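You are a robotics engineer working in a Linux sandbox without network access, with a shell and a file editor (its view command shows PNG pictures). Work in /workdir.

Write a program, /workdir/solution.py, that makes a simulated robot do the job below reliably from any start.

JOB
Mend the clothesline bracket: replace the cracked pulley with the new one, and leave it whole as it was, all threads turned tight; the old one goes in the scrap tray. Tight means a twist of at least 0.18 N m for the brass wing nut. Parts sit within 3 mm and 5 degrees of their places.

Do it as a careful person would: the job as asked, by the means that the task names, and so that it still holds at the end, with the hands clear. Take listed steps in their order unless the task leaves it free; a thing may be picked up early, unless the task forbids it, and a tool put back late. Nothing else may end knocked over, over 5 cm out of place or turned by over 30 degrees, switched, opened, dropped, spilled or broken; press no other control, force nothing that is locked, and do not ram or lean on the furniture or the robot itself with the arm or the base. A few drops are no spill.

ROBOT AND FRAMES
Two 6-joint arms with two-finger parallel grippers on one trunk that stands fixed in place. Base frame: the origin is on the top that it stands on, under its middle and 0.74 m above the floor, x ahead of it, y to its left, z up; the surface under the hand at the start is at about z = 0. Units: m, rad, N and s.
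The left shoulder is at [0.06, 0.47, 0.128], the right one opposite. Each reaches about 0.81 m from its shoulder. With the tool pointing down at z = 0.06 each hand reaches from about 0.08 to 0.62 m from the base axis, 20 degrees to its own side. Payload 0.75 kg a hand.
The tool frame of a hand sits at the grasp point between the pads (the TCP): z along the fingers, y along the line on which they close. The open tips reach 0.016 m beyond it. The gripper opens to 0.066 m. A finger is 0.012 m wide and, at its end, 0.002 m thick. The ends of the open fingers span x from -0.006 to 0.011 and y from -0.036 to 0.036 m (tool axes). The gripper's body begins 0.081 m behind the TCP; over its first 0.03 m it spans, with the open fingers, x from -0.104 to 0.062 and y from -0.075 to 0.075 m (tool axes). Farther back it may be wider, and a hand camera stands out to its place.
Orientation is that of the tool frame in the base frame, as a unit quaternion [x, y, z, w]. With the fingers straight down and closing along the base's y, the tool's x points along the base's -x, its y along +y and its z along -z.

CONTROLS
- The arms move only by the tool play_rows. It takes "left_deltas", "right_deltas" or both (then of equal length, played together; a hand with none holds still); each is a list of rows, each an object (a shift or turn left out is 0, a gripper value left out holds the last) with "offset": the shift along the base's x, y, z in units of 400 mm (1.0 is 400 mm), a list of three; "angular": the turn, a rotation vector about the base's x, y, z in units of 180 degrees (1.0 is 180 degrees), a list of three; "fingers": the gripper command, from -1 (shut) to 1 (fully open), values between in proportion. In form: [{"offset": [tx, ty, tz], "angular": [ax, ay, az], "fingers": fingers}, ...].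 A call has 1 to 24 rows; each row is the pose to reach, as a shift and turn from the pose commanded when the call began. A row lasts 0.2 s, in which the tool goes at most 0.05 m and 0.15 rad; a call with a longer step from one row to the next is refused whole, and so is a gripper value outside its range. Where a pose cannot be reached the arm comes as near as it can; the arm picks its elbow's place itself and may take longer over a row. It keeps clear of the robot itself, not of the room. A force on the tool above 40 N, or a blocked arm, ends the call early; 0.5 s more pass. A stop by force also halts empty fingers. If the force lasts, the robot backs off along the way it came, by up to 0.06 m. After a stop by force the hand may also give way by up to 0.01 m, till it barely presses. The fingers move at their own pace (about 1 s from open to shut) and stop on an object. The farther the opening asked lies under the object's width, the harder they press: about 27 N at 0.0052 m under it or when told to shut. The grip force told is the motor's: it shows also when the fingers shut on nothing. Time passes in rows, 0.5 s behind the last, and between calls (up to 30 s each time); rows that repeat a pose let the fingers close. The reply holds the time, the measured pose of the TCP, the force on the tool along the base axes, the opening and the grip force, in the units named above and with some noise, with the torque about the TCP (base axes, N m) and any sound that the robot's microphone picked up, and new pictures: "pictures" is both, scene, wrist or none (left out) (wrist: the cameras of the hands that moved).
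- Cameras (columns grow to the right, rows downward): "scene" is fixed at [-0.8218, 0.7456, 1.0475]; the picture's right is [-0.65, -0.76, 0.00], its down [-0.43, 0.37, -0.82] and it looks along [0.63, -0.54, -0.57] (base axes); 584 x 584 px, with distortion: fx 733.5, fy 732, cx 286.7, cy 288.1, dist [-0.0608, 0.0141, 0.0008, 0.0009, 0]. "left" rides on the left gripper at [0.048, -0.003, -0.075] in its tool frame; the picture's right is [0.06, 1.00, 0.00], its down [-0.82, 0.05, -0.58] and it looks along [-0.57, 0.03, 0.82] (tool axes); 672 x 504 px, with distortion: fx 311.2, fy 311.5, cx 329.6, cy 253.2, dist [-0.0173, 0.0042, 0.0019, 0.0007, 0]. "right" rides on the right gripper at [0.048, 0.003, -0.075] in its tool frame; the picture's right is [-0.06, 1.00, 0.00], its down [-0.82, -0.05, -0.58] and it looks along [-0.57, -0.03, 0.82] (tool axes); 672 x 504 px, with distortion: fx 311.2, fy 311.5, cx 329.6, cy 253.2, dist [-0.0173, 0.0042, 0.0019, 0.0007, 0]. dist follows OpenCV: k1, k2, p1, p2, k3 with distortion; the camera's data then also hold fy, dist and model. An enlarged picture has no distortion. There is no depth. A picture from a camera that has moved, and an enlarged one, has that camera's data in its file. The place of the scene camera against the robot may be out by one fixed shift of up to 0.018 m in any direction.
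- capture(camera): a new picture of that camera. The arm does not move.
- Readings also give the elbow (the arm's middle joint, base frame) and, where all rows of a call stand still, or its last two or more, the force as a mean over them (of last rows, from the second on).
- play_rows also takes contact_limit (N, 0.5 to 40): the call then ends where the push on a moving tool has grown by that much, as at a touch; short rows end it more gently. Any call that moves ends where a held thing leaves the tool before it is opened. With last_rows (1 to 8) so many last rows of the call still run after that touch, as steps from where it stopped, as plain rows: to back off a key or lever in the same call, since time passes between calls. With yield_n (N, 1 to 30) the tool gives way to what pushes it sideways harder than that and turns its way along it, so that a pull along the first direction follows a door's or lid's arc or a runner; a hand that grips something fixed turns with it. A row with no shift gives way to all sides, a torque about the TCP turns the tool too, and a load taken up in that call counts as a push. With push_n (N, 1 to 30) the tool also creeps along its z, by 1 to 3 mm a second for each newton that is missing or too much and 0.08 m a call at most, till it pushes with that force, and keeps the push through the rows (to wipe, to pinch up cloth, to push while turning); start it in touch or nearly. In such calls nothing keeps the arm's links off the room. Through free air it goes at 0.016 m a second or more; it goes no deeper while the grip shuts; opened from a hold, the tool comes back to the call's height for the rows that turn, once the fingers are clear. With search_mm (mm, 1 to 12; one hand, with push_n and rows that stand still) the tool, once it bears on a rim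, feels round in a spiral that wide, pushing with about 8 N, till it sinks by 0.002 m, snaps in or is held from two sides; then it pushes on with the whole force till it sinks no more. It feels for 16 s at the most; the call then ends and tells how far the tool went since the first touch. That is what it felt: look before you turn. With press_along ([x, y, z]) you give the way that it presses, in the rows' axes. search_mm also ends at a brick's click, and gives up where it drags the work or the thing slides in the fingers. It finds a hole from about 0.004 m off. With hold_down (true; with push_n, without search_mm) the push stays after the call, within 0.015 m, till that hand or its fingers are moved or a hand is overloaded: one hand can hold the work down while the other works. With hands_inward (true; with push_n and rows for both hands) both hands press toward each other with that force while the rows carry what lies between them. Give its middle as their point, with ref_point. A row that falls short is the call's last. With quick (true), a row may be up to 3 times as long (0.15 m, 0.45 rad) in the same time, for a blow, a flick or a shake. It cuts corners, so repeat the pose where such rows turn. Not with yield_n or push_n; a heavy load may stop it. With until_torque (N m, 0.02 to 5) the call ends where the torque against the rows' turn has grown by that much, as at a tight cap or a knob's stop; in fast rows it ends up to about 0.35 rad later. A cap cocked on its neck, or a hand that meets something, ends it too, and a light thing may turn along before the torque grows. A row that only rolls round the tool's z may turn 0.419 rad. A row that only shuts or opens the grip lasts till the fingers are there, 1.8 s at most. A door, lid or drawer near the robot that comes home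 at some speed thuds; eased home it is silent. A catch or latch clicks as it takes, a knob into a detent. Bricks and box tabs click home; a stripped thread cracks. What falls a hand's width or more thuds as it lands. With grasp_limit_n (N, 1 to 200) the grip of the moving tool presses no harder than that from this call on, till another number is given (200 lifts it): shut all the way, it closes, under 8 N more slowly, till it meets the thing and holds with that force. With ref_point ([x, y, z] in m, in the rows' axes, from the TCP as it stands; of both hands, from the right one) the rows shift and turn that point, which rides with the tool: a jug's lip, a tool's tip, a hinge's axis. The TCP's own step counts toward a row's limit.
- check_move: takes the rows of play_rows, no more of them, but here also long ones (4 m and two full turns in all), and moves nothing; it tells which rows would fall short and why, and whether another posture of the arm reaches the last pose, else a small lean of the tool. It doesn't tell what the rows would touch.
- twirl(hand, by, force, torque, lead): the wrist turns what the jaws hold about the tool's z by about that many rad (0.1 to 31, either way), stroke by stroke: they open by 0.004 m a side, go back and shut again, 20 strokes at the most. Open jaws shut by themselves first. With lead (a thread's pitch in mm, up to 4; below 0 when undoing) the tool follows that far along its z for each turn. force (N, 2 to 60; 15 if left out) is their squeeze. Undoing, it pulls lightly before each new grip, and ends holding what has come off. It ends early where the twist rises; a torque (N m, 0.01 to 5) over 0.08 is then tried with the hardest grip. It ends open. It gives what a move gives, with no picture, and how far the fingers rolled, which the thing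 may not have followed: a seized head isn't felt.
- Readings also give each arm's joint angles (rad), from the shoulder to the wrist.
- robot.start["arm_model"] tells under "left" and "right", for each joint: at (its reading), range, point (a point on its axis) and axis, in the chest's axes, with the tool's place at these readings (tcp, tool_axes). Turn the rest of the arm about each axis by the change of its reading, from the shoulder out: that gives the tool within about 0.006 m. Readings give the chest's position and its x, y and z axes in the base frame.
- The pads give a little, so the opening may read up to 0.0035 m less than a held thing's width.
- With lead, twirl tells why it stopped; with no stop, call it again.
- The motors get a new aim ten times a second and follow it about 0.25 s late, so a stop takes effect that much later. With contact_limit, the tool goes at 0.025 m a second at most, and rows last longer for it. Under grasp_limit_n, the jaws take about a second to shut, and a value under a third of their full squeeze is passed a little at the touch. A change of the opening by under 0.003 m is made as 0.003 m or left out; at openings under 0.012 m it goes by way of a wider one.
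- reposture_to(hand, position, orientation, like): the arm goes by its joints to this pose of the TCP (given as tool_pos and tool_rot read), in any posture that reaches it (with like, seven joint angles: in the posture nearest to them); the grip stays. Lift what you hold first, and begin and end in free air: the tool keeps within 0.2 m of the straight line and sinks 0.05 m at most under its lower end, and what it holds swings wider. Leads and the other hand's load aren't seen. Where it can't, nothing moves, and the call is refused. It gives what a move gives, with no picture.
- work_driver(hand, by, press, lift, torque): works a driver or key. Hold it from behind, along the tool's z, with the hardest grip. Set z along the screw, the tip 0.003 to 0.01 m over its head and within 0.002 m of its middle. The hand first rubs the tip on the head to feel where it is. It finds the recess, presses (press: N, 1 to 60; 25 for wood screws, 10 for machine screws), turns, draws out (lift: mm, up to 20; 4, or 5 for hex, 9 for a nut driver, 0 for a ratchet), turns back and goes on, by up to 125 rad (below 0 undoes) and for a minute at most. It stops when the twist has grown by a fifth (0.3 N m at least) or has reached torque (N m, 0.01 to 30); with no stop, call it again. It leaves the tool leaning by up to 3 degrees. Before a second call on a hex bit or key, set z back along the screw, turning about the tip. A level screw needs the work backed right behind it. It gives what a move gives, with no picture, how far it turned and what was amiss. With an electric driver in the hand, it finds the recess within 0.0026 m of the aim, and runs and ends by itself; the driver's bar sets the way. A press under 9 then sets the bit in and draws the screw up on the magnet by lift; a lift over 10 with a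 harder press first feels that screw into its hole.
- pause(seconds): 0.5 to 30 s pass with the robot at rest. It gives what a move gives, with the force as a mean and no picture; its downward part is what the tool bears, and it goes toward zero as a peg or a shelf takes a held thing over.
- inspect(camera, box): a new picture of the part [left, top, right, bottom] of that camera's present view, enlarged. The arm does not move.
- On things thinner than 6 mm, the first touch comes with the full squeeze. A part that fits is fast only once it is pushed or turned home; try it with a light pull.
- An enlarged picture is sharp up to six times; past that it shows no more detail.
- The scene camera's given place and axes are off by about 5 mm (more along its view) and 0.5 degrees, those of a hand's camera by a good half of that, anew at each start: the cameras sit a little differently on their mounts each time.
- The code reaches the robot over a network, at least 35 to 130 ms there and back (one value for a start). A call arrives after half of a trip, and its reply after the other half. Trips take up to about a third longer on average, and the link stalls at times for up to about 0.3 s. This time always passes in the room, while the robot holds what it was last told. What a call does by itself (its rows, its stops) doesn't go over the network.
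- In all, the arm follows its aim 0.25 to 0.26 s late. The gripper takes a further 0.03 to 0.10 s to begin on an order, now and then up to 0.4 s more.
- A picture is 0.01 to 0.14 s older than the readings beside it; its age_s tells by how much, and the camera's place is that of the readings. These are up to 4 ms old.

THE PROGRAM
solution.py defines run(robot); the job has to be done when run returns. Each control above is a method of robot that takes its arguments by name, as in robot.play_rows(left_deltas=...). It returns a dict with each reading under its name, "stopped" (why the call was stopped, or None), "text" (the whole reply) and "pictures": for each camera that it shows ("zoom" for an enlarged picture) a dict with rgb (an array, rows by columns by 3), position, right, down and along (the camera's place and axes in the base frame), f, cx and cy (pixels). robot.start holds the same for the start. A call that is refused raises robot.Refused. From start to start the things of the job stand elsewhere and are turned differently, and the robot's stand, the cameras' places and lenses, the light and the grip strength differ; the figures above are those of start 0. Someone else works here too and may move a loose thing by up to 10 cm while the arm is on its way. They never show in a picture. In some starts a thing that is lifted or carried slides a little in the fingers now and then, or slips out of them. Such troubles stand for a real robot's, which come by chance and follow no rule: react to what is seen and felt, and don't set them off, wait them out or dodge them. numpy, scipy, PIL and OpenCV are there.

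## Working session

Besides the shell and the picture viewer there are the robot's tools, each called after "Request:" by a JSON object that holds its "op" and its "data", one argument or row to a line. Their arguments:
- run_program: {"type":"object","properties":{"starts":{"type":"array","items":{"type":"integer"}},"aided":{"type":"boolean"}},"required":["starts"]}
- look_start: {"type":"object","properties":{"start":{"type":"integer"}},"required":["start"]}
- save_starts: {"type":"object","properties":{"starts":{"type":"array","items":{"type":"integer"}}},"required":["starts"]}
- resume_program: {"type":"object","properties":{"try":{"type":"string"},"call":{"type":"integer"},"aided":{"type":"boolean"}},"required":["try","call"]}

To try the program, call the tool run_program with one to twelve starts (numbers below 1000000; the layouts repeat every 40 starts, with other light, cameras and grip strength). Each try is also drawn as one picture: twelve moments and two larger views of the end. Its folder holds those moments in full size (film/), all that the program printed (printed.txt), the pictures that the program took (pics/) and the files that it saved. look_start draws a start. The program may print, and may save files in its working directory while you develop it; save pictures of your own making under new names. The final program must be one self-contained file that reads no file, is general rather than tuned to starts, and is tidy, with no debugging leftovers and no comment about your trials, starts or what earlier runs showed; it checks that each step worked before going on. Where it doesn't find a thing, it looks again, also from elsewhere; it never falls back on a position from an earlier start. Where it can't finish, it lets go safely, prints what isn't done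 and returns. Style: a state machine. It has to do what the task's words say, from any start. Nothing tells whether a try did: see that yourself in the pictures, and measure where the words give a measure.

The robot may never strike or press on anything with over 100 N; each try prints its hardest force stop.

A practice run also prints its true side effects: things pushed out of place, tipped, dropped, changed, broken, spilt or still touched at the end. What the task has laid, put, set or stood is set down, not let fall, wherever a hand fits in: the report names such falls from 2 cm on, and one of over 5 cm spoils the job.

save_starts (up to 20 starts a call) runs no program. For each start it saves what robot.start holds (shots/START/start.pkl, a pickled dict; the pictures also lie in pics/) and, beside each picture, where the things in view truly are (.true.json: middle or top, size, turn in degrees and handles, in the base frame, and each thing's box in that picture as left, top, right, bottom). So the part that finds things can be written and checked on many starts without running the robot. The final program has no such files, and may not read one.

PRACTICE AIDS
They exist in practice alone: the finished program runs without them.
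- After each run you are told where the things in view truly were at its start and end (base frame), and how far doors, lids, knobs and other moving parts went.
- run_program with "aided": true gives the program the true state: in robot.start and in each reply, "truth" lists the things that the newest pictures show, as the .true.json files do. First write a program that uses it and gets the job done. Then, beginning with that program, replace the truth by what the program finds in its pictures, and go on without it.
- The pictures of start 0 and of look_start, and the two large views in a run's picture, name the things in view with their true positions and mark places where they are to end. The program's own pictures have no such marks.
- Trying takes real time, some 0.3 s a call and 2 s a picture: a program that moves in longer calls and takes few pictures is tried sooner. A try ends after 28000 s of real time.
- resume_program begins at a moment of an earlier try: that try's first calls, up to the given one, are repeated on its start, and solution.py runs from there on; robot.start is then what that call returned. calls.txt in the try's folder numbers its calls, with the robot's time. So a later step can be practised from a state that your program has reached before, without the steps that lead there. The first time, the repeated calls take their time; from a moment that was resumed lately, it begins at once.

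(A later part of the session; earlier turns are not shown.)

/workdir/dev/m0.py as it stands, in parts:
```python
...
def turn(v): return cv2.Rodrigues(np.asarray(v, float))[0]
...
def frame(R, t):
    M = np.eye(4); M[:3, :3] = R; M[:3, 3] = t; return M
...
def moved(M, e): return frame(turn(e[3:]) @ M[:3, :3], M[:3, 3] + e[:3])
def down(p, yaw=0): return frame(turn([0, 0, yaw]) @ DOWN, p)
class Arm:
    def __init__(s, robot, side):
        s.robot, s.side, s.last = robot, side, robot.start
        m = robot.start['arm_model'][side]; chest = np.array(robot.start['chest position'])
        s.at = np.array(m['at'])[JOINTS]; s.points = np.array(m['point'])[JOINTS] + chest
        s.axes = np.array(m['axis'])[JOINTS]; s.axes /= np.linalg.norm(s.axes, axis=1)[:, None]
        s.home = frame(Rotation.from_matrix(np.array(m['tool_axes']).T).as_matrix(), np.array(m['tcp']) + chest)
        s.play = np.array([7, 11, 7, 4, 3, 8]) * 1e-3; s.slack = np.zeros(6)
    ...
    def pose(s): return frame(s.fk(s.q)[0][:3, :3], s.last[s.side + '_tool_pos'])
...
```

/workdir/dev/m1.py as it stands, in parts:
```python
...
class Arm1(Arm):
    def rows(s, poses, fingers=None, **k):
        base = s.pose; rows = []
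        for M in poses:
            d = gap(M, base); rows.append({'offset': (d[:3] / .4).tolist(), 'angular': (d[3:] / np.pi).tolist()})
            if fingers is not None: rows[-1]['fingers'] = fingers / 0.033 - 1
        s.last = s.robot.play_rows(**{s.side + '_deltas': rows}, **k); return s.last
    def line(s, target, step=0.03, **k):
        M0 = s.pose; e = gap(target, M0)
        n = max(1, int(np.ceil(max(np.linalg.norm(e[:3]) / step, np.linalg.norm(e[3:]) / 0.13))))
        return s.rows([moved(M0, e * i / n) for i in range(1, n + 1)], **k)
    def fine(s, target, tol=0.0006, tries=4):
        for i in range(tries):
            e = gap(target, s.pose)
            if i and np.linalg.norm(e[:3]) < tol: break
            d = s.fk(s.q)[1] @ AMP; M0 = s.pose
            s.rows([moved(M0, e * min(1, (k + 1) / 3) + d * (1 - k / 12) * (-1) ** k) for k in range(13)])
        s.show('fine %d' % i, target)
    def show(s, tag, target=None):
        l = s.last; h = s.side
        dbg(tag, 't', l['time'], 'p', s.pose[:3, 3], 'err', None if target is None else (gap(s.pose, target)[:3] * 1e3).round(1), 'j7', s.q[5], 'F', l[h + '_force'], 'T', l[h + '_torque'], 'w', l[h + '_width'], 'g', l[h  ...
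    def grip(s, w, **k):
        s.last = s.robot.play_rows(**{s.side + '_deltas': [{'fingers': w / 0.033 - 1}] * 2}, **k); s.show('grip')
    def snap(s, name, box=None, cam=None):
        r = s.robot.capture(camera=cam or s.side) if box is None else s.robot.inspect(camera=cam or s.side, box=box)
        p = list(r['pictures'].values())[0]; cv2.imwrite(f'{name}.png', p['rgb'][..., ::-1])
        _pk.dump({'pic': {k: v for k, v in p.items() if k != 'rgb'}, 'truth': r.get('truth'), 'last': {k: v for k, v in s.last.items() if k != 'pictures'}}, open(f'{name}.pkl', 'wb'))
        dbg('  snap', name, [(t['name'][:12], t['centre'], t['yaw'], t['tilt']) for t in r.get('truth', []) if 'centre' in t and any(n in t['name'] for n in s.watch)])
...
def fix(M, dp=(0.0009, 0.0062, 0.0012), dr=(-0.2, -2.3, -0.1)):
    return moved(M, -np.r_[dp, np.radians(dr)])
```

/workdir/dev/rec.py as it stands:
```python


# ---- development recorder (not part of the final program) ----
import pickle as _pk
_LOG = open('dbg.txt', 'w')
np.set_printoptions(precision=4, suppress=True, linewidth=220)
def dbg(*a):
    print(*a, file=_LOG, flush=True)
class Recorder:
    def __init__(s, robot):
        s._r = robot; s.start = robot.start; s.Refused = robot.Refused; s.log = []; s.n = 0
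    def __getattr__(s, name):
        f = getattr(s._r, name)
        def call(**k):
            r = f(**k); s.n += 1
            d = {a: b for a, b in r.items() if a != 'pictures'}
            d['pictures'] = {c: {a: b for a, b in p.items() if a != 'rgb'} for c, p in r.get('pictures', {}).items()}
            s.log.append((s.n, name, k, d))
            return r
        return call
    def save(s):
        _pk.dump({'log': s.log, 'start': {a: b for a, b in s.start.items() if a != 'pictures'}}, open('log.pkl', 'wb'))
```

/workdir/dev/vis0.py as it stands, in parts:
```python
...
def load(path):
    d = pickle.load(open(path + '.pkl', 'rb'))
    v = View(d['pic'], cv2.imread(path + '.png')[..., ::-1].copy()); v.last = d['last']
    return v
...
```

View /workdir/pics/v.png

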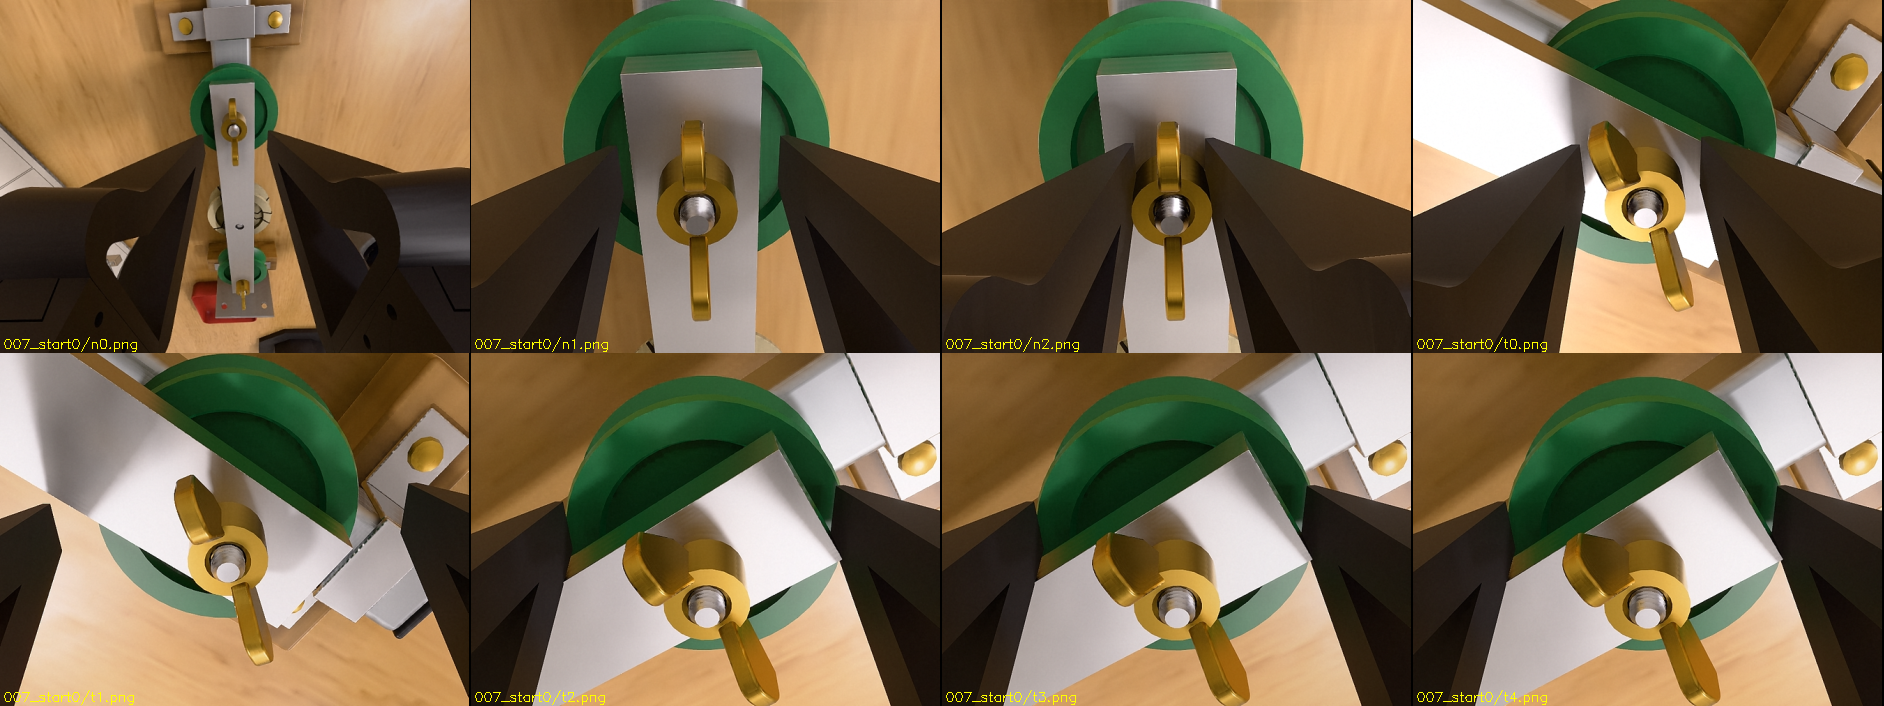

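```bash
cd /workdir/dev && cat >> m1.py <<'EOF'
def roll(a, by, dz=0.0, n=None, **k):
    n = n or int(np.ceil(abs(by) / 0.4)); M0 = a.pose; ax = M0[:3, 2]
    return a.rows([moved(M0, np.r_[0, 0, dz * i / n, ax * by * i / n]) for i in range(1, n + 1)], **k)
def shift(a, d, n=1, **k):
    M0 = a.pose; return a.rows([moved(M0, np.r_[np.array(d) * min(1, i / n), 0, 0, 0]) for i in range(1, n + 2)], **k)
EOF
cat > e6.py <<'EOF'
def run(robot):
    robot = Recorder(robot)
    a = Arm1(robot, 'left'); a.line(down([0.25, 0.4, 0.28]))
    a = Arm1(robot, 'right'); Y = np.pi / 2
    a.line(fix(down([0.195, -0.195, 0.15], Y))); a.grip(0.046)
    a.fine(fix(down([0.195, -0.195, 0.135], Y)))
    roll(a, np.pi); a.show('pre')
    z = 0.1085
    for i in range(16):
        a.fine(fix(down([0.195, -0.195, z], -Y), (-0.0008, 0.0068, 0.001)), tol=0.001, tries=2)
        a.grip(0.0)
        if i == 0:
            for k in range(8): roll(a, -0.02); a.show('break')
            roll(a, -np.pi + 0.16, 0.0005)
        else: roll(a, -np.pi, 0.0005)
        a.show('turned'); z0 = a.pose[2, 3]
        shift(a, [0, 0, 0.012]); a.show('pull'); dz = a.pose[2, 3] - z0
        a.snap(f't{i:02d}', [230, 110, 450, 310])
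        if dz > 0.005: break
        shift(a, [0, 0, -0.012]); a.grip(0.046); roll(a, np.pi); z += 0.0005
    robot.save()
EOF
cat m0.py rec.py m1.py e6.py > ../solution.py
cat > /workdir/dev/last.sh <<'EOF'
ls -d /workdir/runs/*_start$1 | tail -1
EOF
chmod +x last.sh
```

```text
(no output)
```

Request:
{"op": "run_program", "data": {
  "starts": [0],
  "aided": true
}}

```text
start 0: the program ran to its end; ended at 238 s after 129 calls; force stops 0; side effects: tendedero nut is still touched; picture: runs/008_start0/film.png
truly, at the start (base frame, m): pulley middle [0.195, -0.015, 0.068], turned -90.0 degrees; pulley middle [0.234, -0.332, 0.009], turned -114.0 degrees; pulley middle [0.195, -0.195, 0.068], turned -90.0 degrees; keeper bar middle [0.195, -0.105, 0.083], turned -90.0 degrees; brass wing nut middle [0.195, -0.015, 0.099], turned -90.0 degrees; brass wing nut middle [0.195, -0.195, 0.099], turned -90.0 degrees; cracked pulley middle [0.195, -0.105, 0.068], turned -90.0 degrees; scrap tray top [0.23, 0.195, 0.004], turned -86.0 degrees; leaflet middle [0.492, -0.034, 0.133], turned -73.0 degrees; scrap tray middle [0.23, 0.195, 0.014], turned -86.0 degrees
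truly, at the end (base frame, m): pulley middle [0.195, -0.015, 0.068], turned -90.0 degrees; pulley middle [0.234, -0.332, 0.009], turned -114.0 degrees; pulley middle [0.195, -0.195, 0.068], turned -90.0 degrees; keeper bar middle [0.195, -0.105, 0.083], turned -90.0 degrees; brass wing nut middle [0.195, -0.015, 0.099], turned -90.0 degrees; brass wing nut middle [0.194, -0.2, 0.113], turned 66.0 degrees; cracked pulley middle [0.195, -0.105, 0.068], turned -90.0 degrees; scrap tray top [0.23, 0.195, 0.004], turned -86.0 degrees; leaflet middle [0.492, -0.034, 0.133], turned -73.0 degrees; scrap tray middle [0.23, 0.195, 0.014], turned -86.0 degrees
```

```bash
cd /workdir; R=$(dev/last.sh 0); grep -v -e ^grip -e ^fine $R/dbg.txt | tr -s ' ' | sed "s/\[('brass wing n', \[0.195, -0.015, 0.099\], -90.0, 0), //; s/err None//; s/None {}//"; ls $R/t*.png | wc -l
```

```text
pre t 19.5 p [ 0.1922 -0.2025 0.1343]  j7 2.621 F [-2.1, -4.2, -1.9] T [-0.07, -0.01, 0.09] w 0.046 g 0.0 
break t 28.4 p [ 0.1945 -0.2017 0.1076]  j7 2.627 F [-1.5, 1.2, 3.7] T [-0.09, 0.17, -0.15] w 0.0132 g 26.7 
break t 29.5 p [ 0.1945 -0.2016 0.1076]  j7 2.601 F [-0.9, 1.2, 2.5] T [-0.01, -0.01, -0.12] w 0.0132 g 26.7 
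break t 30.3 p [ 0.1945 -0.2016 0.1076]  j7 2.581 F [-2.4, -1.2, 0.9] T [0.03, 0.07, -0.19] w 0.0132 g 26.4 
break t 31.1 p [ 0.1946 -0.2015 0.1076]  j7 2.548 F [-1.2, -0.2, 1.3] T [-0.08, -0.03, -0.16] w 0.0132 g 27.0 
break t 32.0 p [ 0.1946 -0.2015 0.1076]  j7 2.538 F [-2.5, -1.2, -0.5] T [0.07, -0.05, -0.16] w 0.0132 g 26.8 
break t 32.8 p [ 0.1946 -0.2015 0.1076]  j7 2.522 F [-0.2, -0.1, 5.6] T [-0.13, 0.22, -0.18] w 0.0132 g 27.0 
break t 33.6 p [ 0.1946 -0.2014 0.1076]  j7 2.501 F [-2.4, -1.7, 1.7] T [0.07, -0.04, -0.18] w 0.0132 g 26.6 
break t 34.4 p [ 0.1946 -0.2014 0.1076]  j7 2.482 F [-2.1, -2.2, 0.1] T [0.11, -0.06, -0.18] w 0.0132 g 27.1 
turned t 36.6 p [ 0.1949 -0.2006 0.1086]  j7 -0.508 F [-1.5, -0.6, 0.6] T [0.23, -0.21, -0.09] w 0.0124 g 26.9 
pull t 37.6 p [ 0.1946 -0.2018 0.1114]  j7 -0.511 F [1.8, 5.2, -19.8] T [0.29, -0.19, -0.12] w 0.0124 g 26.9 
 snap t00 ('brass wing n', [0.195, -0.195, 0.099], 67.0, 0)]
turned t 52.9 p [ 0.1948 -0.1996 0.1093]  j7 -0.501 F [-2.6, 1.5, 0.3] T [0.25, -0.02, -0.13] w 0.0124 g 27.0 
pull t 53.9 p [ 0.1946 -0.2016 0.1132]  j7 -0.506 F [1.2, 5.6, -17.6] T [0.34, -0.15, -0.15] w 0.0124 g 26.7 
 snap t01 ('brass wing n', [0.195, -0.195, 0.1], -113.0, 0)]
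turned t 70.0 p [ 0.1947 -0.1988 0.1087]  j7 -0.506 F [-1.5, 3.1, -0.5] T [0.14, -0.22, -0.12] w 0.0126 g 26.6 
pull t 71.0 p [ 0.1948 -0.2012 0.1126]  j7 -0.513 F [0.7, 6.3, -20.2] T [0.33, -0.15, -0.2] w 0.0124 g 26.9 
 snap t02 ('brass wing n', [0.195, -0.195, 0.1], 66.0, 0)]
turned t 86.5 p [ 0.1948 -0.1991 0.1092]  j7 -0.513 F [-1.7, 2.9, -0.9] T [0.28, -0.27, -0.06] w 0.0126 g 26.4 
pull t 87.5 p [ 0.1948 -0.2011 0.1134]  j7 -0.524 F [0.5, 4.8, -20.0] T [0.27, -0.18, -0.12] w 0.0124 g 27.4 
 snap t03 ('brass wing n', [0.195, -0.195, 0.101], -113.0, 0)]
turned t 103.4 p [ 0.1949 -0.2005 0.1095]  j7 -0.51 F [-2.6, -0.8, 0.1] T [0.11, -0.16, -0.09] w 0.0124 g 26.7 
pull t 104.4 p [ 0.1947 -0.2017 0.1125]  j7 -0.518 F [-0.3, 3.0, -20.1] T [0.29, -0.18, -0.14] w 0.0124 g 27.1 
 snap t04 ('brass wing n', [0.195, -0.195, 0.101], 67.0, 0)]
turned t 119.9 p [ 0.1947 -0.1995 0.1102]  j7 -0.504 F [-1.9, 2.0, -0.6] T [0.28, -0.11, -0.12] w 0.0124 g 26.8 
pull t 120.9 p [ 0.1947 -0.2017 0.1133]  j7 -0.51 F [1.6, 4.8, -18.0] T [0.32, -0.13, -0.14] w 0.0124 g 27.0 
 snap t05 ('brass wing n', [0.195, -0.195, 0.102], -113.0, 0)]
turned t 136.4 p [ 0.1948 -0.1993 0.1116]  j7 -0.508 F [-1.2, 2.0, 0.0] T [0.27, -0.14, -0.13] w 0.0124 g 27.1 
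pull t 137.4 p [ 0.1947 -0.2012 0.1158]  j7 -0.515 F [1.0, 3.9, -18.7] T [0.28, -0.19, -0.09] w 0.0124 g 27.0 
 snap t06 ('brass wing n', [0.195, -0.195, 0.102], 67.0, 0)]
turned t 153.5 p [ 0.1949 -0.1988 0.1116]  j7 -0.515 F [-1.0, 2.6, 0.4] T [0.18, -0.05, -0.08] w 0.0126 g 27.6 
pull t 154.5 p [ 0.1947 -0.2013 0.1153]  j7 -0.515 F [0.6, 6.3, -17.9] T [0.32, -0.16, -0.1] w 0.0124 g 27.3 
 snap t07 ('brass wing n', [0.195, -0.195, 0.103], -113.0, 0)]
turned t 170.0 p [ 0.1948 -0.1987 0.112 ]  j7 -0.504 F [-1.4, 3.4, -1.7] T [0.33, -0.12, -0.1] w 0.0126 g 26.5 
pull t 171.0 p [ 0.1947 -0.2012 0.1163]  j7 -0.51 F [0.8, 4.0, -19.5] T [0.26, -0.13, -0.14] w 0.0124 g 27.5 
 snap t08 ('brass wing n', [0.195, -0.195, 0.103], 67.0, 0)]
turned t 186.5 p [ 0.1947 -0.1995 0.112 ]  j7 -0.496 F [-1.5, 2.0, 0.3] T [0.25, -0.06, -0.15] w 0.0124 g 27.1 
pull t 187.5 p [ 0.1945 -0.2015 0.1158]  j7 -0.504 F [-0.5, 3.4, -18.2] T [0.28, -0.13, -0.19] w 0.0124 g 26.8 
 snap t09 ('brass wing n', [0.195, -0.195, 0.104], -114.0, 0)]
turned t 203.1 p [ 0.195 -0.1977 0.1132]  j7 -0.501 F [-2.0, 2.7, 0.2] T [0.33, -0.1, -0.11] w 0.0124 g 26.4 
pull t 204.2 p [ 0.1945 -0.2006 0.1175]  j7 -0.504 F [0.8, 5.5, -15.2] T [0.3, -0.07, -0.1] w 0.0124 g 27.1 
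 snap t10 ('brass wing n', [0.195, -0.195, 0.104], 66.0, 0)]
turned t 219.9 p [ 0.1948 -0.1996 0.1149]  j7 -0.501 F [-1.0, 2.1, 0.3] T [0.18, 0.05, -0.12] w 0.0124 g 27.3 
pull t 220.9 p [ 0.1947 -0.2013 0.1178]  j7 -0.506 F [0.0, 4.4, -19.2] T [0.34, -0.15, -0.15] w 0.0124 g 26.9 
 snap t11 ('brass wing n', [0.195, -0.195, 0.105], -114.0, 0)]
turned t 236.4 p [ 0.1947 -0.1996 0.1152]  j7 -0.496 F [-0.1, 2.6, -0.4] T [0.2, -0.03, -0.1] w 0.0124 g 26.9 
pull t 237.5 p [ 0.1937 -0.2036 0.1224]  j7 -0.501 F [-0.2, 0.3, -3.4] T [0.05, 0.02, -0.06] w 0.0124 g 27.0 
 snap t12 ('brass wing n', [0.194, -0.2, 0.113], 66.0, 2)]
13
```

```bash
cd /workdir/dev && tail -3 $(./last.sh 0)/calls.txt | cut -c1-200; python3 - <<'EOF'
import pickle
s=pickle.load(open('/workdir/shots/0/start.pkl','rb'))
open('am0.py','w').write('AM0 = '+repr(s['arm_model'])+'\n')
EOF
cat > e7.py <<'EOF'
def undo(a, p, dp, dr):
    Y = np.pi / 2; z = 0.1085
    a.line(fix(down([*p, 0.15], Y), dp, dr)); a.grip(0.046); roll(a, np.pi)
    for i in range(16):
        a.fine(fix(down([*p, z], -Y), dp, dr), tol=0.001, tries=2 if i == 0 else 1)
        a.grip(0.0)
        if i == 0:
            for k in range(16): roll(a, -0.05); a.show('break'); 
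            roll(a, -np.pi + 0.8, 0.0005)
        else: roll(a, -np.pi, 0.0005)
        if i >= 11:
            z0 = a.pose[2, 3]; shift(a, [0, 0, 0.010]); a.show('pull %d' % i)
            if a.pose[2, 3] - z0 > 0.0045: break
            shift(a, [0, 0, -0.010])
        a.grip(0.046); roll(a, np.pi); z += 0.0005
def park(a, p, name, yaw=np.pi / 2):
    a.line(fix(down([*p, 0.16], yaw))); a.line(fix(down([*p, 0.05], yaw))); a.snap(name + 'h', [230, 110, 450, 310])
    a.fine(fix(down([*p, 0.024], yaw)), tries=2)
    for i in range(6): shift(a, [0, 0, -0.002]); a.show('down')
    a.grip(0.04); shift(a, [0, 0, 0.03], 2); a.snap(name + 'a'); a.snap(name + 'z', [230, 50, 450, 250]); shift(a, [0, 0, 0.11], 4); a.snap(name + 'b')
def run(robot):
    dbg('arm_model' in robot.start)
    robot.start.setdefault('arm_model', AM0)
    robot = Recorder(robot); a = Arm1(robot, 'right'); Y = np.pi / 2
    shift(a, [0, 0, 0.012]); a.snap('u0', [230, 60, 450, 310]); shift(a, [0, 0, 0.02]); a.snap('u1'); a.snap('u2', [230, 60, 450, 310])
    park(a, [0.29, -0.26], 'pa')
    undo(a, [0.195, -0.015], (-0.002, 0.0065, 0.001), (1.4, -2.2, -0.5)); shift(a, [0, 0, 0.03], 2)
    park(a, [0.29, -0.20], 'pb')
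    a.line(fix(down([0.195, -0.195, 0.15], 0))); a.snap('s0'); a.snap('s1', [240, 60, 420, 200])
    a.line(fix(down([0.15, -0.195, 0.15], 0) @ frame(turn([0, -0.4, 0]), [0, 0, 0]))); a.snap('s2'); a.snap('s3', [240, 100, 420, 240])
    a.line(fix(down([0.195, -0.105, 0.15], Y)))
    robot.save()
EOF
cat m0.py rec.py m1.py am0.py e7.py > ../solution.py
```

```text
127 236.4 s play_rows
128 237.5 s play_rows
129 237.6 s inspect
```

```bash
cd /workdir; ls; ls dev runs; cat dev/m0.py; cat dev/m1.py; cat dev/rec.py; cat dev/e7.py
```

```text
dev
pics
runs
shots
solution.py
start0
dev:
am0.py
br0.py
cal0.py
e1.py
e2.py
e3.py
e4.py
e5.py
e6.py
e7.py
fing.py
fr0.py
kin0.py
last.sh
m0.py
m1.py
mont.py
mounts.pkl
poses.pkl
rec.py
vis0.py
xlib.py

runs:
003_start0
004_start0
004_start3
004_start30
004_start6
005_start0
006_start0
007_start0
008_start0
import cv2
import numpy as np
from scipy.spatial.transform import Rotation
DOWN = np.diag([-1.0, 1.0, -1.0])
JOINTS = [0, 1, 3, 4, 5, 6]
def turn(v): return cv2.Rodrigues(np.asarray(v, float))[0]
def turn_vector(R): return Rotation.from_matrix(R).as_rotvec()
def frame(R, t):
    M = np.eye(4); M[:3, :3] = R; M[:3, 3] = t; return M
def inverse(M): return frame(M[:3, :3].T, -M[:3, :3].T @ M[:3, 3])
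def apply(M, P): return np.asarray(P) @ M[:3, :3].T + M[:3, 3]
def gap(A, B): return np.r_[A[:3, 3] - B[:3, 3], turn_vector(A[:3, :3] @ B[:3, :3].T)]
def moved(M, e): return frame(turn(e[3:]) @ M[:3, :3], M[:3, 3] + e[:3])
def down(p, yaw=0): return frame(turn([0, 0, yaw]) @ DOWN, p)
class Arm:
    def __init__(s, robot, side):
        s.robot, s.side, s.last = robot, side, robot.start
        m = robot.start['arm_model'][side]; chest = np.array(robot.start['chest position'])
        s.at = np.array(m['at'])[JOINTS]; s.points = np.array(m['point'])[JOINTS] + chest
        s.axes = np.array(m['axis'])[JOINTS]; s.axes /= np.linalg.norm(s.axes, axis=1)[:, None]
        s.home = frame(Rotation.from_matrix(np.array(m['tool_axes']).T).as_matrix(), np.array(m['tcp']) + chest)
        s.play = np.array([7, 11, 7, 4, 3, 8]) * 1e-3; s.slack = np.zeros(6)
    def fk(s, q):
        M = np.eye(4); P = []; A = []
        for p, a, d in zip(s.points, s.axes, q - s.at):
            P.append(apply(M, p)); A.append(M[:3, :3] @ a); R = turn(a * d); M = M @ frame(R, p - R @ p)
        M = M @ s.home; P = np.array(P); A = np.array(A)
        return M, np.vstack([np.cross(A, M[:3, 3] - P).T, A.T])
    def ik(s, M, q):
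        for _ in range(12):
            N, J = s.fk(q); e = gap(M, N)
            if abs(e).max() < 1e-6: break
            q = q + np.clip(np.linalg.solve(J.T @ J + 1e-7 * np.eye(6), J.T @ e), -.4, .4)
        return q
    @property
    def q(s): return np.array(s.last[s.side + '_joint angles'])[JOINTS]
    @property
    def pose(s): return frame(s.fk(s.q)[0][:3, :3], s.last[s.side + '_tool_pos'])
    def go(s, target, hold=2, relax=True, step=0.03, fingers=None, **k):
        M0 = s.pose; q0 = s.ik(M0, s.q); e = gap(target, M0)
        n = max(1, int(np.ceil(max(np.linalg.norm(e[:3]) / step, np.linalg.norm(e[3:]) / 0.11))))
        base = s.fk(q0 + s.slack)[0]; q = q0; cmd = []
        for i in range(1, n + 1):
            q1 = s.ik(moved(M0, e * i / n), q); b = s.play * np.clip((q1 - q) / 3e-4, -1, 1); q = q1
            cmd.append(q + b)
        cmd += [cmd[-1]] * hold
        if relax: cmd.append(q)
        rows = []
        for c in cmd:
            d = gap(s.fk(c)[0], base); rows.append({'offset': (d[:3] / .4).tolist(), 'angular': (d[3:] / np.pi).tolist()})
            if fingers is not None: rows[-1]['fingers'] = fingers / 0.033 - 1
        s.last = s.robot.play_rows(**{s.side + '_deltas': rows}, **k)
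        got = s.ik(s.pose, s.q)
        dbg('want', ((q - q0) * 1e3).round(1), 'short', ((q - got) * np.sign(b) * 1e3).round(1), 'err', (gap(s.pose, target)[:3] * 1e3).round(1), np.degrees(gap(s.pose, target)[3:]).round(1), 'F', s.last[s.side + '_force'], s.last[s.side + '_torque'], s.last['stopped'])
        s.data.append((q - q0, got - q0, s.slack.copy(), b.copy()))
        s.slack = np.clip(cmd[-1] - got, -s.play, s.play)
        went = abs(got - q0) > 1.0e-3
        s.slack[went] = (np.sign(b) * s.play - b * relax)[went]
        return s.last
    data = []

AMP = np.array([1, 1.5, -1.3, 1, 1, 1]) * 0.014
class Arm1(Arm):
    def rows(s, poses, fingers=None, **k):
        base = s.pose; rows = []
        for M in poses:
            d = gap(M, base); rows.append({'offset': (d[:3] / .4).tolist(), 'angular': (d[3:] / np.pi).tolist()})
            if fingers is not None: rows[-1]['fingers'] = fingers / 0.033 - 1
        s.last = s.robot.play_rows(**{s.side + '_deltas': rows}, **k); return s.last
    def line(s, target, step=0.03, **k):
        M0 = s.pose; e = gap(target, M0)
        n = max(1, int(np.ceil(max(np.linalg.norm(e[:3]) / step, np.linalg.norm(e[3:]) / 0.13))))
        return s.rows([moved(M0, e * i / n) for i in range(1, n + 1)], **k)
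    def fine(s, target, tol=0.0006, tries=4):
        for i in range(tries):
            e = gap(target, s.pose)
            if i and np.linalg.norm(e[:3]) < tol: break
            d = s.fk(s.q)[1] @ AMP; M0 = s.pose
            s.rows([moved(M0, e * min(1, (k + 1) / 3) + d * (1 - k / 12) * (-1) ** k) for k in range(13)])
        s.show('fine %d' % i, target)
    def show(s, tag, target=None):
        l = s.last; h = s.side
        dbg(tag, 't', l['time'], 'p', s.pose[:3, 3], 'err', None if target is None else (gap(s.pose, target)[:3] * 1e3).round(1), 'j7', s.q[5], 'F', l[h + '_force'], 'T', l[h + '_torque'], 'w', l[h + '_width'], 'g', l[h + '_grip_force'], l['stopped'], {k: v for k, v in l.items() if not k.startswith(('left', 'right', 'chest', 'text', 'time', 'truth', 'pictures', 'stopped'))})
    def grip(s, w, **k):
        s.last = s.robot.play_rows(**{s.side + '_deltas': [{'fingers': w / 0.033 - 1}] * 2}, **k); s.show('grip')
    def snap(s, name, box=None, cam=None):
        r = s.robot.capture(camera=cam or s.side) if box is None else s.robot.inspect(camera=cam or s.side, box=box)
        p = list(r['pictures'].values())[0]; cv2.imwrite(f'{name}.png', p['rgb'][..., ::-1])
        _pk.dump({'pic': {k: v for k, v in p.items() if k != 'rgb'}, 'truth': r.get('truth'), 'last': {k: v for k, v in s.last.items() if k != 'pictures'}}, open(f'{name}.pkl', 'wb'))
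        dbg('  snap', name, [(t['name'][:12], t['centre'], t['yaw'], t['tilt']) for t in r.get('truth', []) if 'centre' in t and any(n in t['name'] for n in s.watch)])
    watch = ('nut',)
def fix(M, dp=(0.0009, 0.0062, 0.0012), dr=(-0.2, -2.3, -0.1)):
    return moved(M, -np.r_[dp, np.radians(dr)])
def roll(a, by, dz=0.0, n=None, **k):
    n = n or int(np.ceil(abs(by) / 0.4)); M0 = a.pose; ax = M0[:3, 2]
    return a.rows([moved(M0, np.r_[0, 0, dz * i / n, ax * by * i / n]) for i in range(1, n + 1)], **k)
def shift(a, d, n=1, **k):
    M0 = a.pose; return a.rows([moved(M0, np.r_[np.array(d) * min(1, i / n), 0, 0, 0]) for i in range(1, n + 2)], **k)


# ---- development recorder (not part of the final program) ----
import pickle as _pk
_LOG = open('dbg.txt', 'w')
np.set_printoptions(precision=4, suppress=True, linewidth=220)
def dbg(*a):
    print(*a, file=_LOG, flush=True)
class Recorder:
    def __init__(s, robot):
        s._r = robot; s.start = robot.start; s.Refused = robot.Refused; s.log = []; s.n = 0
    def __getattr__(s, name):
        f = getattr(s._r, name)
        def call(**k):
            r = f(**k); s.n += 1
            d = {a: b for a, b in r.items() if a != 'pictures'}
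            d['pictures'] = {c: {a: b for a, b in p.items() if a != 'rgb'} for c, p in r.get('pictures', {}).items()}
            s.log.append((s.n, name, k, d))
            return r
        return call
    def save(s):
        _pk.dump({'log': s.log, 'start': {a: b for a, b in s.start.items() if a != 'pictures'}}, open('log.pkl', 'wb'))
def undo(a, p, dp, dr):
    Y = np.pi / 2; z = 0.1085
    a.line(fix(down([*p, 0.15], Y), dp, dr)); a.grip(0.046); roll(a, np.pi)
    for i in range(16):
        a.fine(fix(down([*p, z], -Y), dp, dr), tol=0.001, tries=2 if i == 0 else 1)
        a.grip(0.0)
        if i == 0:
            for k in range(16): roll(a, -0.05); a.show('break'); 
            roll(a, -np.pi + 0.8, 0.0005)
        else: roll(a, -np.pi, 0.0005)
        if i >= 11:
            z0 = a.pose[2, 3]; shift(a, [0, 0, 0.010]); a.show('pull %d' % i)
            if a.pose[2, 3] - z0 > 0.0045: break
            shift(a, [0, 0, -0.010])
        a.grip(0.046); roll(a, np.pi); z += 0.0005
def park(a, p, name, yaw=np.pi / 2):
    a.line(fix(down([*p, 0.16], yaw))); a.line(fix(down([*p, 0.05], yaw))); a.snap(name + 'h', [230, 110, 450, 310])
    a.fine(fix(down([*p, 0.024], yaw)), tries=2)
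    for i in range(6): shift(a, [0, 0, -0.002]); a.show('down')
    a.grip(0.04); shift(a, [0, 0, 0.03], 2); a.snap(name + 'a'); a.snap(name + 'z', [230, 50, 450, 250]); shift(a, [0, 0, 0.11], 4); a.snap(name + 'b')
def run(robot):
    dbg('arm_model' in robot.start)
    robot.start.setdefault('arm_model', AM0)
    robot = Recorder(robot); a = Arm1(robot, 'right'); Y = np.pi / 2
    shift(a, [0, 0, 0.012]); a.snap('u0', [230, 60, 450, 310]); shift(a, [0, 0, 0.02]); a.snap('u1'); a.snap('u2', [230, 60, 450, 310])
    park(a, [0.29, -0.26], 'pa')
    undo(a, [0.195, -0.015], (-0.002, 0.0065, 0.001), (1.4, -2.2, -0.5)); shift(a, [0, 0, 0.03], 2)
    park(a, [0.29, -0.20], 'pb')
    a.line(fix(down([0.195, -0.195, 0.15], 0))); a.snap('s0'); a.snap('s1', [240, 60, 420, 200])
    a.line(fix(down([0.15, -0.195, 0.15], 0) @ frame(turn([0, -0.4, 0]), [0, 0, 0]))); a.snap('s2'); a.snap('s3', [240, 100, 420, 240])
    a.line(fix(down([0.195, -0.105, 0.15], Y)))
    robot.save()
```

Request:
{"op": "resume_program", "data": {
  "try": "008_start0",
  "call": 128,
  "aided": true
}}

```text
start 0: the program ran to its end; ended at 477 s after 147 calls; force stops 1, the hardest at 53 N; side effects: none; picture: runs/009_start0/film.png
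truly, at the start (base frame, m): pulley middle [0.195, -0.015, 0.068], turned -90.0 degrees; pulley middle [0.234, -0.332, 0.009], turned -114.0 degrees; pulley middle [0.195, -0.195, 0.068], turned -90.0 degrees; keeper bar middle [0.195, -0.105, 0.083], turned -90.0 degrees; brass wing nut middle [0.195, -0.015, 0.099], turned -90.0 degrees; brass wing nut middle [0.195, -0.195, 0.099], turned -90.0 degrees; cracked pulley middle [0.195, -0.105, 0.068], turned -90.0 degrees; scrap tray top [0.23, 0.195, 0.004], turned -86.0 degrees; leaflet middle [0.492, -0.034, 0.133], turned -73.0 degrees; scrap tray middle [0.23, 0.195, 0.014], turned -86.0 degrees
truly, at the end (base frame, m): pulley middle [0.195, -0.015, 0.068], turned -90.0 degrees; pulley middle [0.234, -0.332, 0.009], turned -114.0 degrees; pulley middle [0.195, -0.195, 0.068], turned -90.0 degrees; keeper bar middle [0.195, -0.106, 0.083], turned -90.0 degrees; brass wing nut middle [0.291, -0.197, 0.011], turned -69.0 degrees; brass wing nut middle [0.29, -0.263, 0.011], turned 68.0 degrees; cracked pulley middle [0.195, -0.105, 0.068], turned -90.0 degrees; scrap tray top [0.23, 0.195, 0.004], turned -86.0 degrees; leaflet middle [0.492, -0.034, 0.133], turned -73.0 degrees; scrap tray middle [0.23, 0.195, 0.014], turned -86.0 degrees
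```

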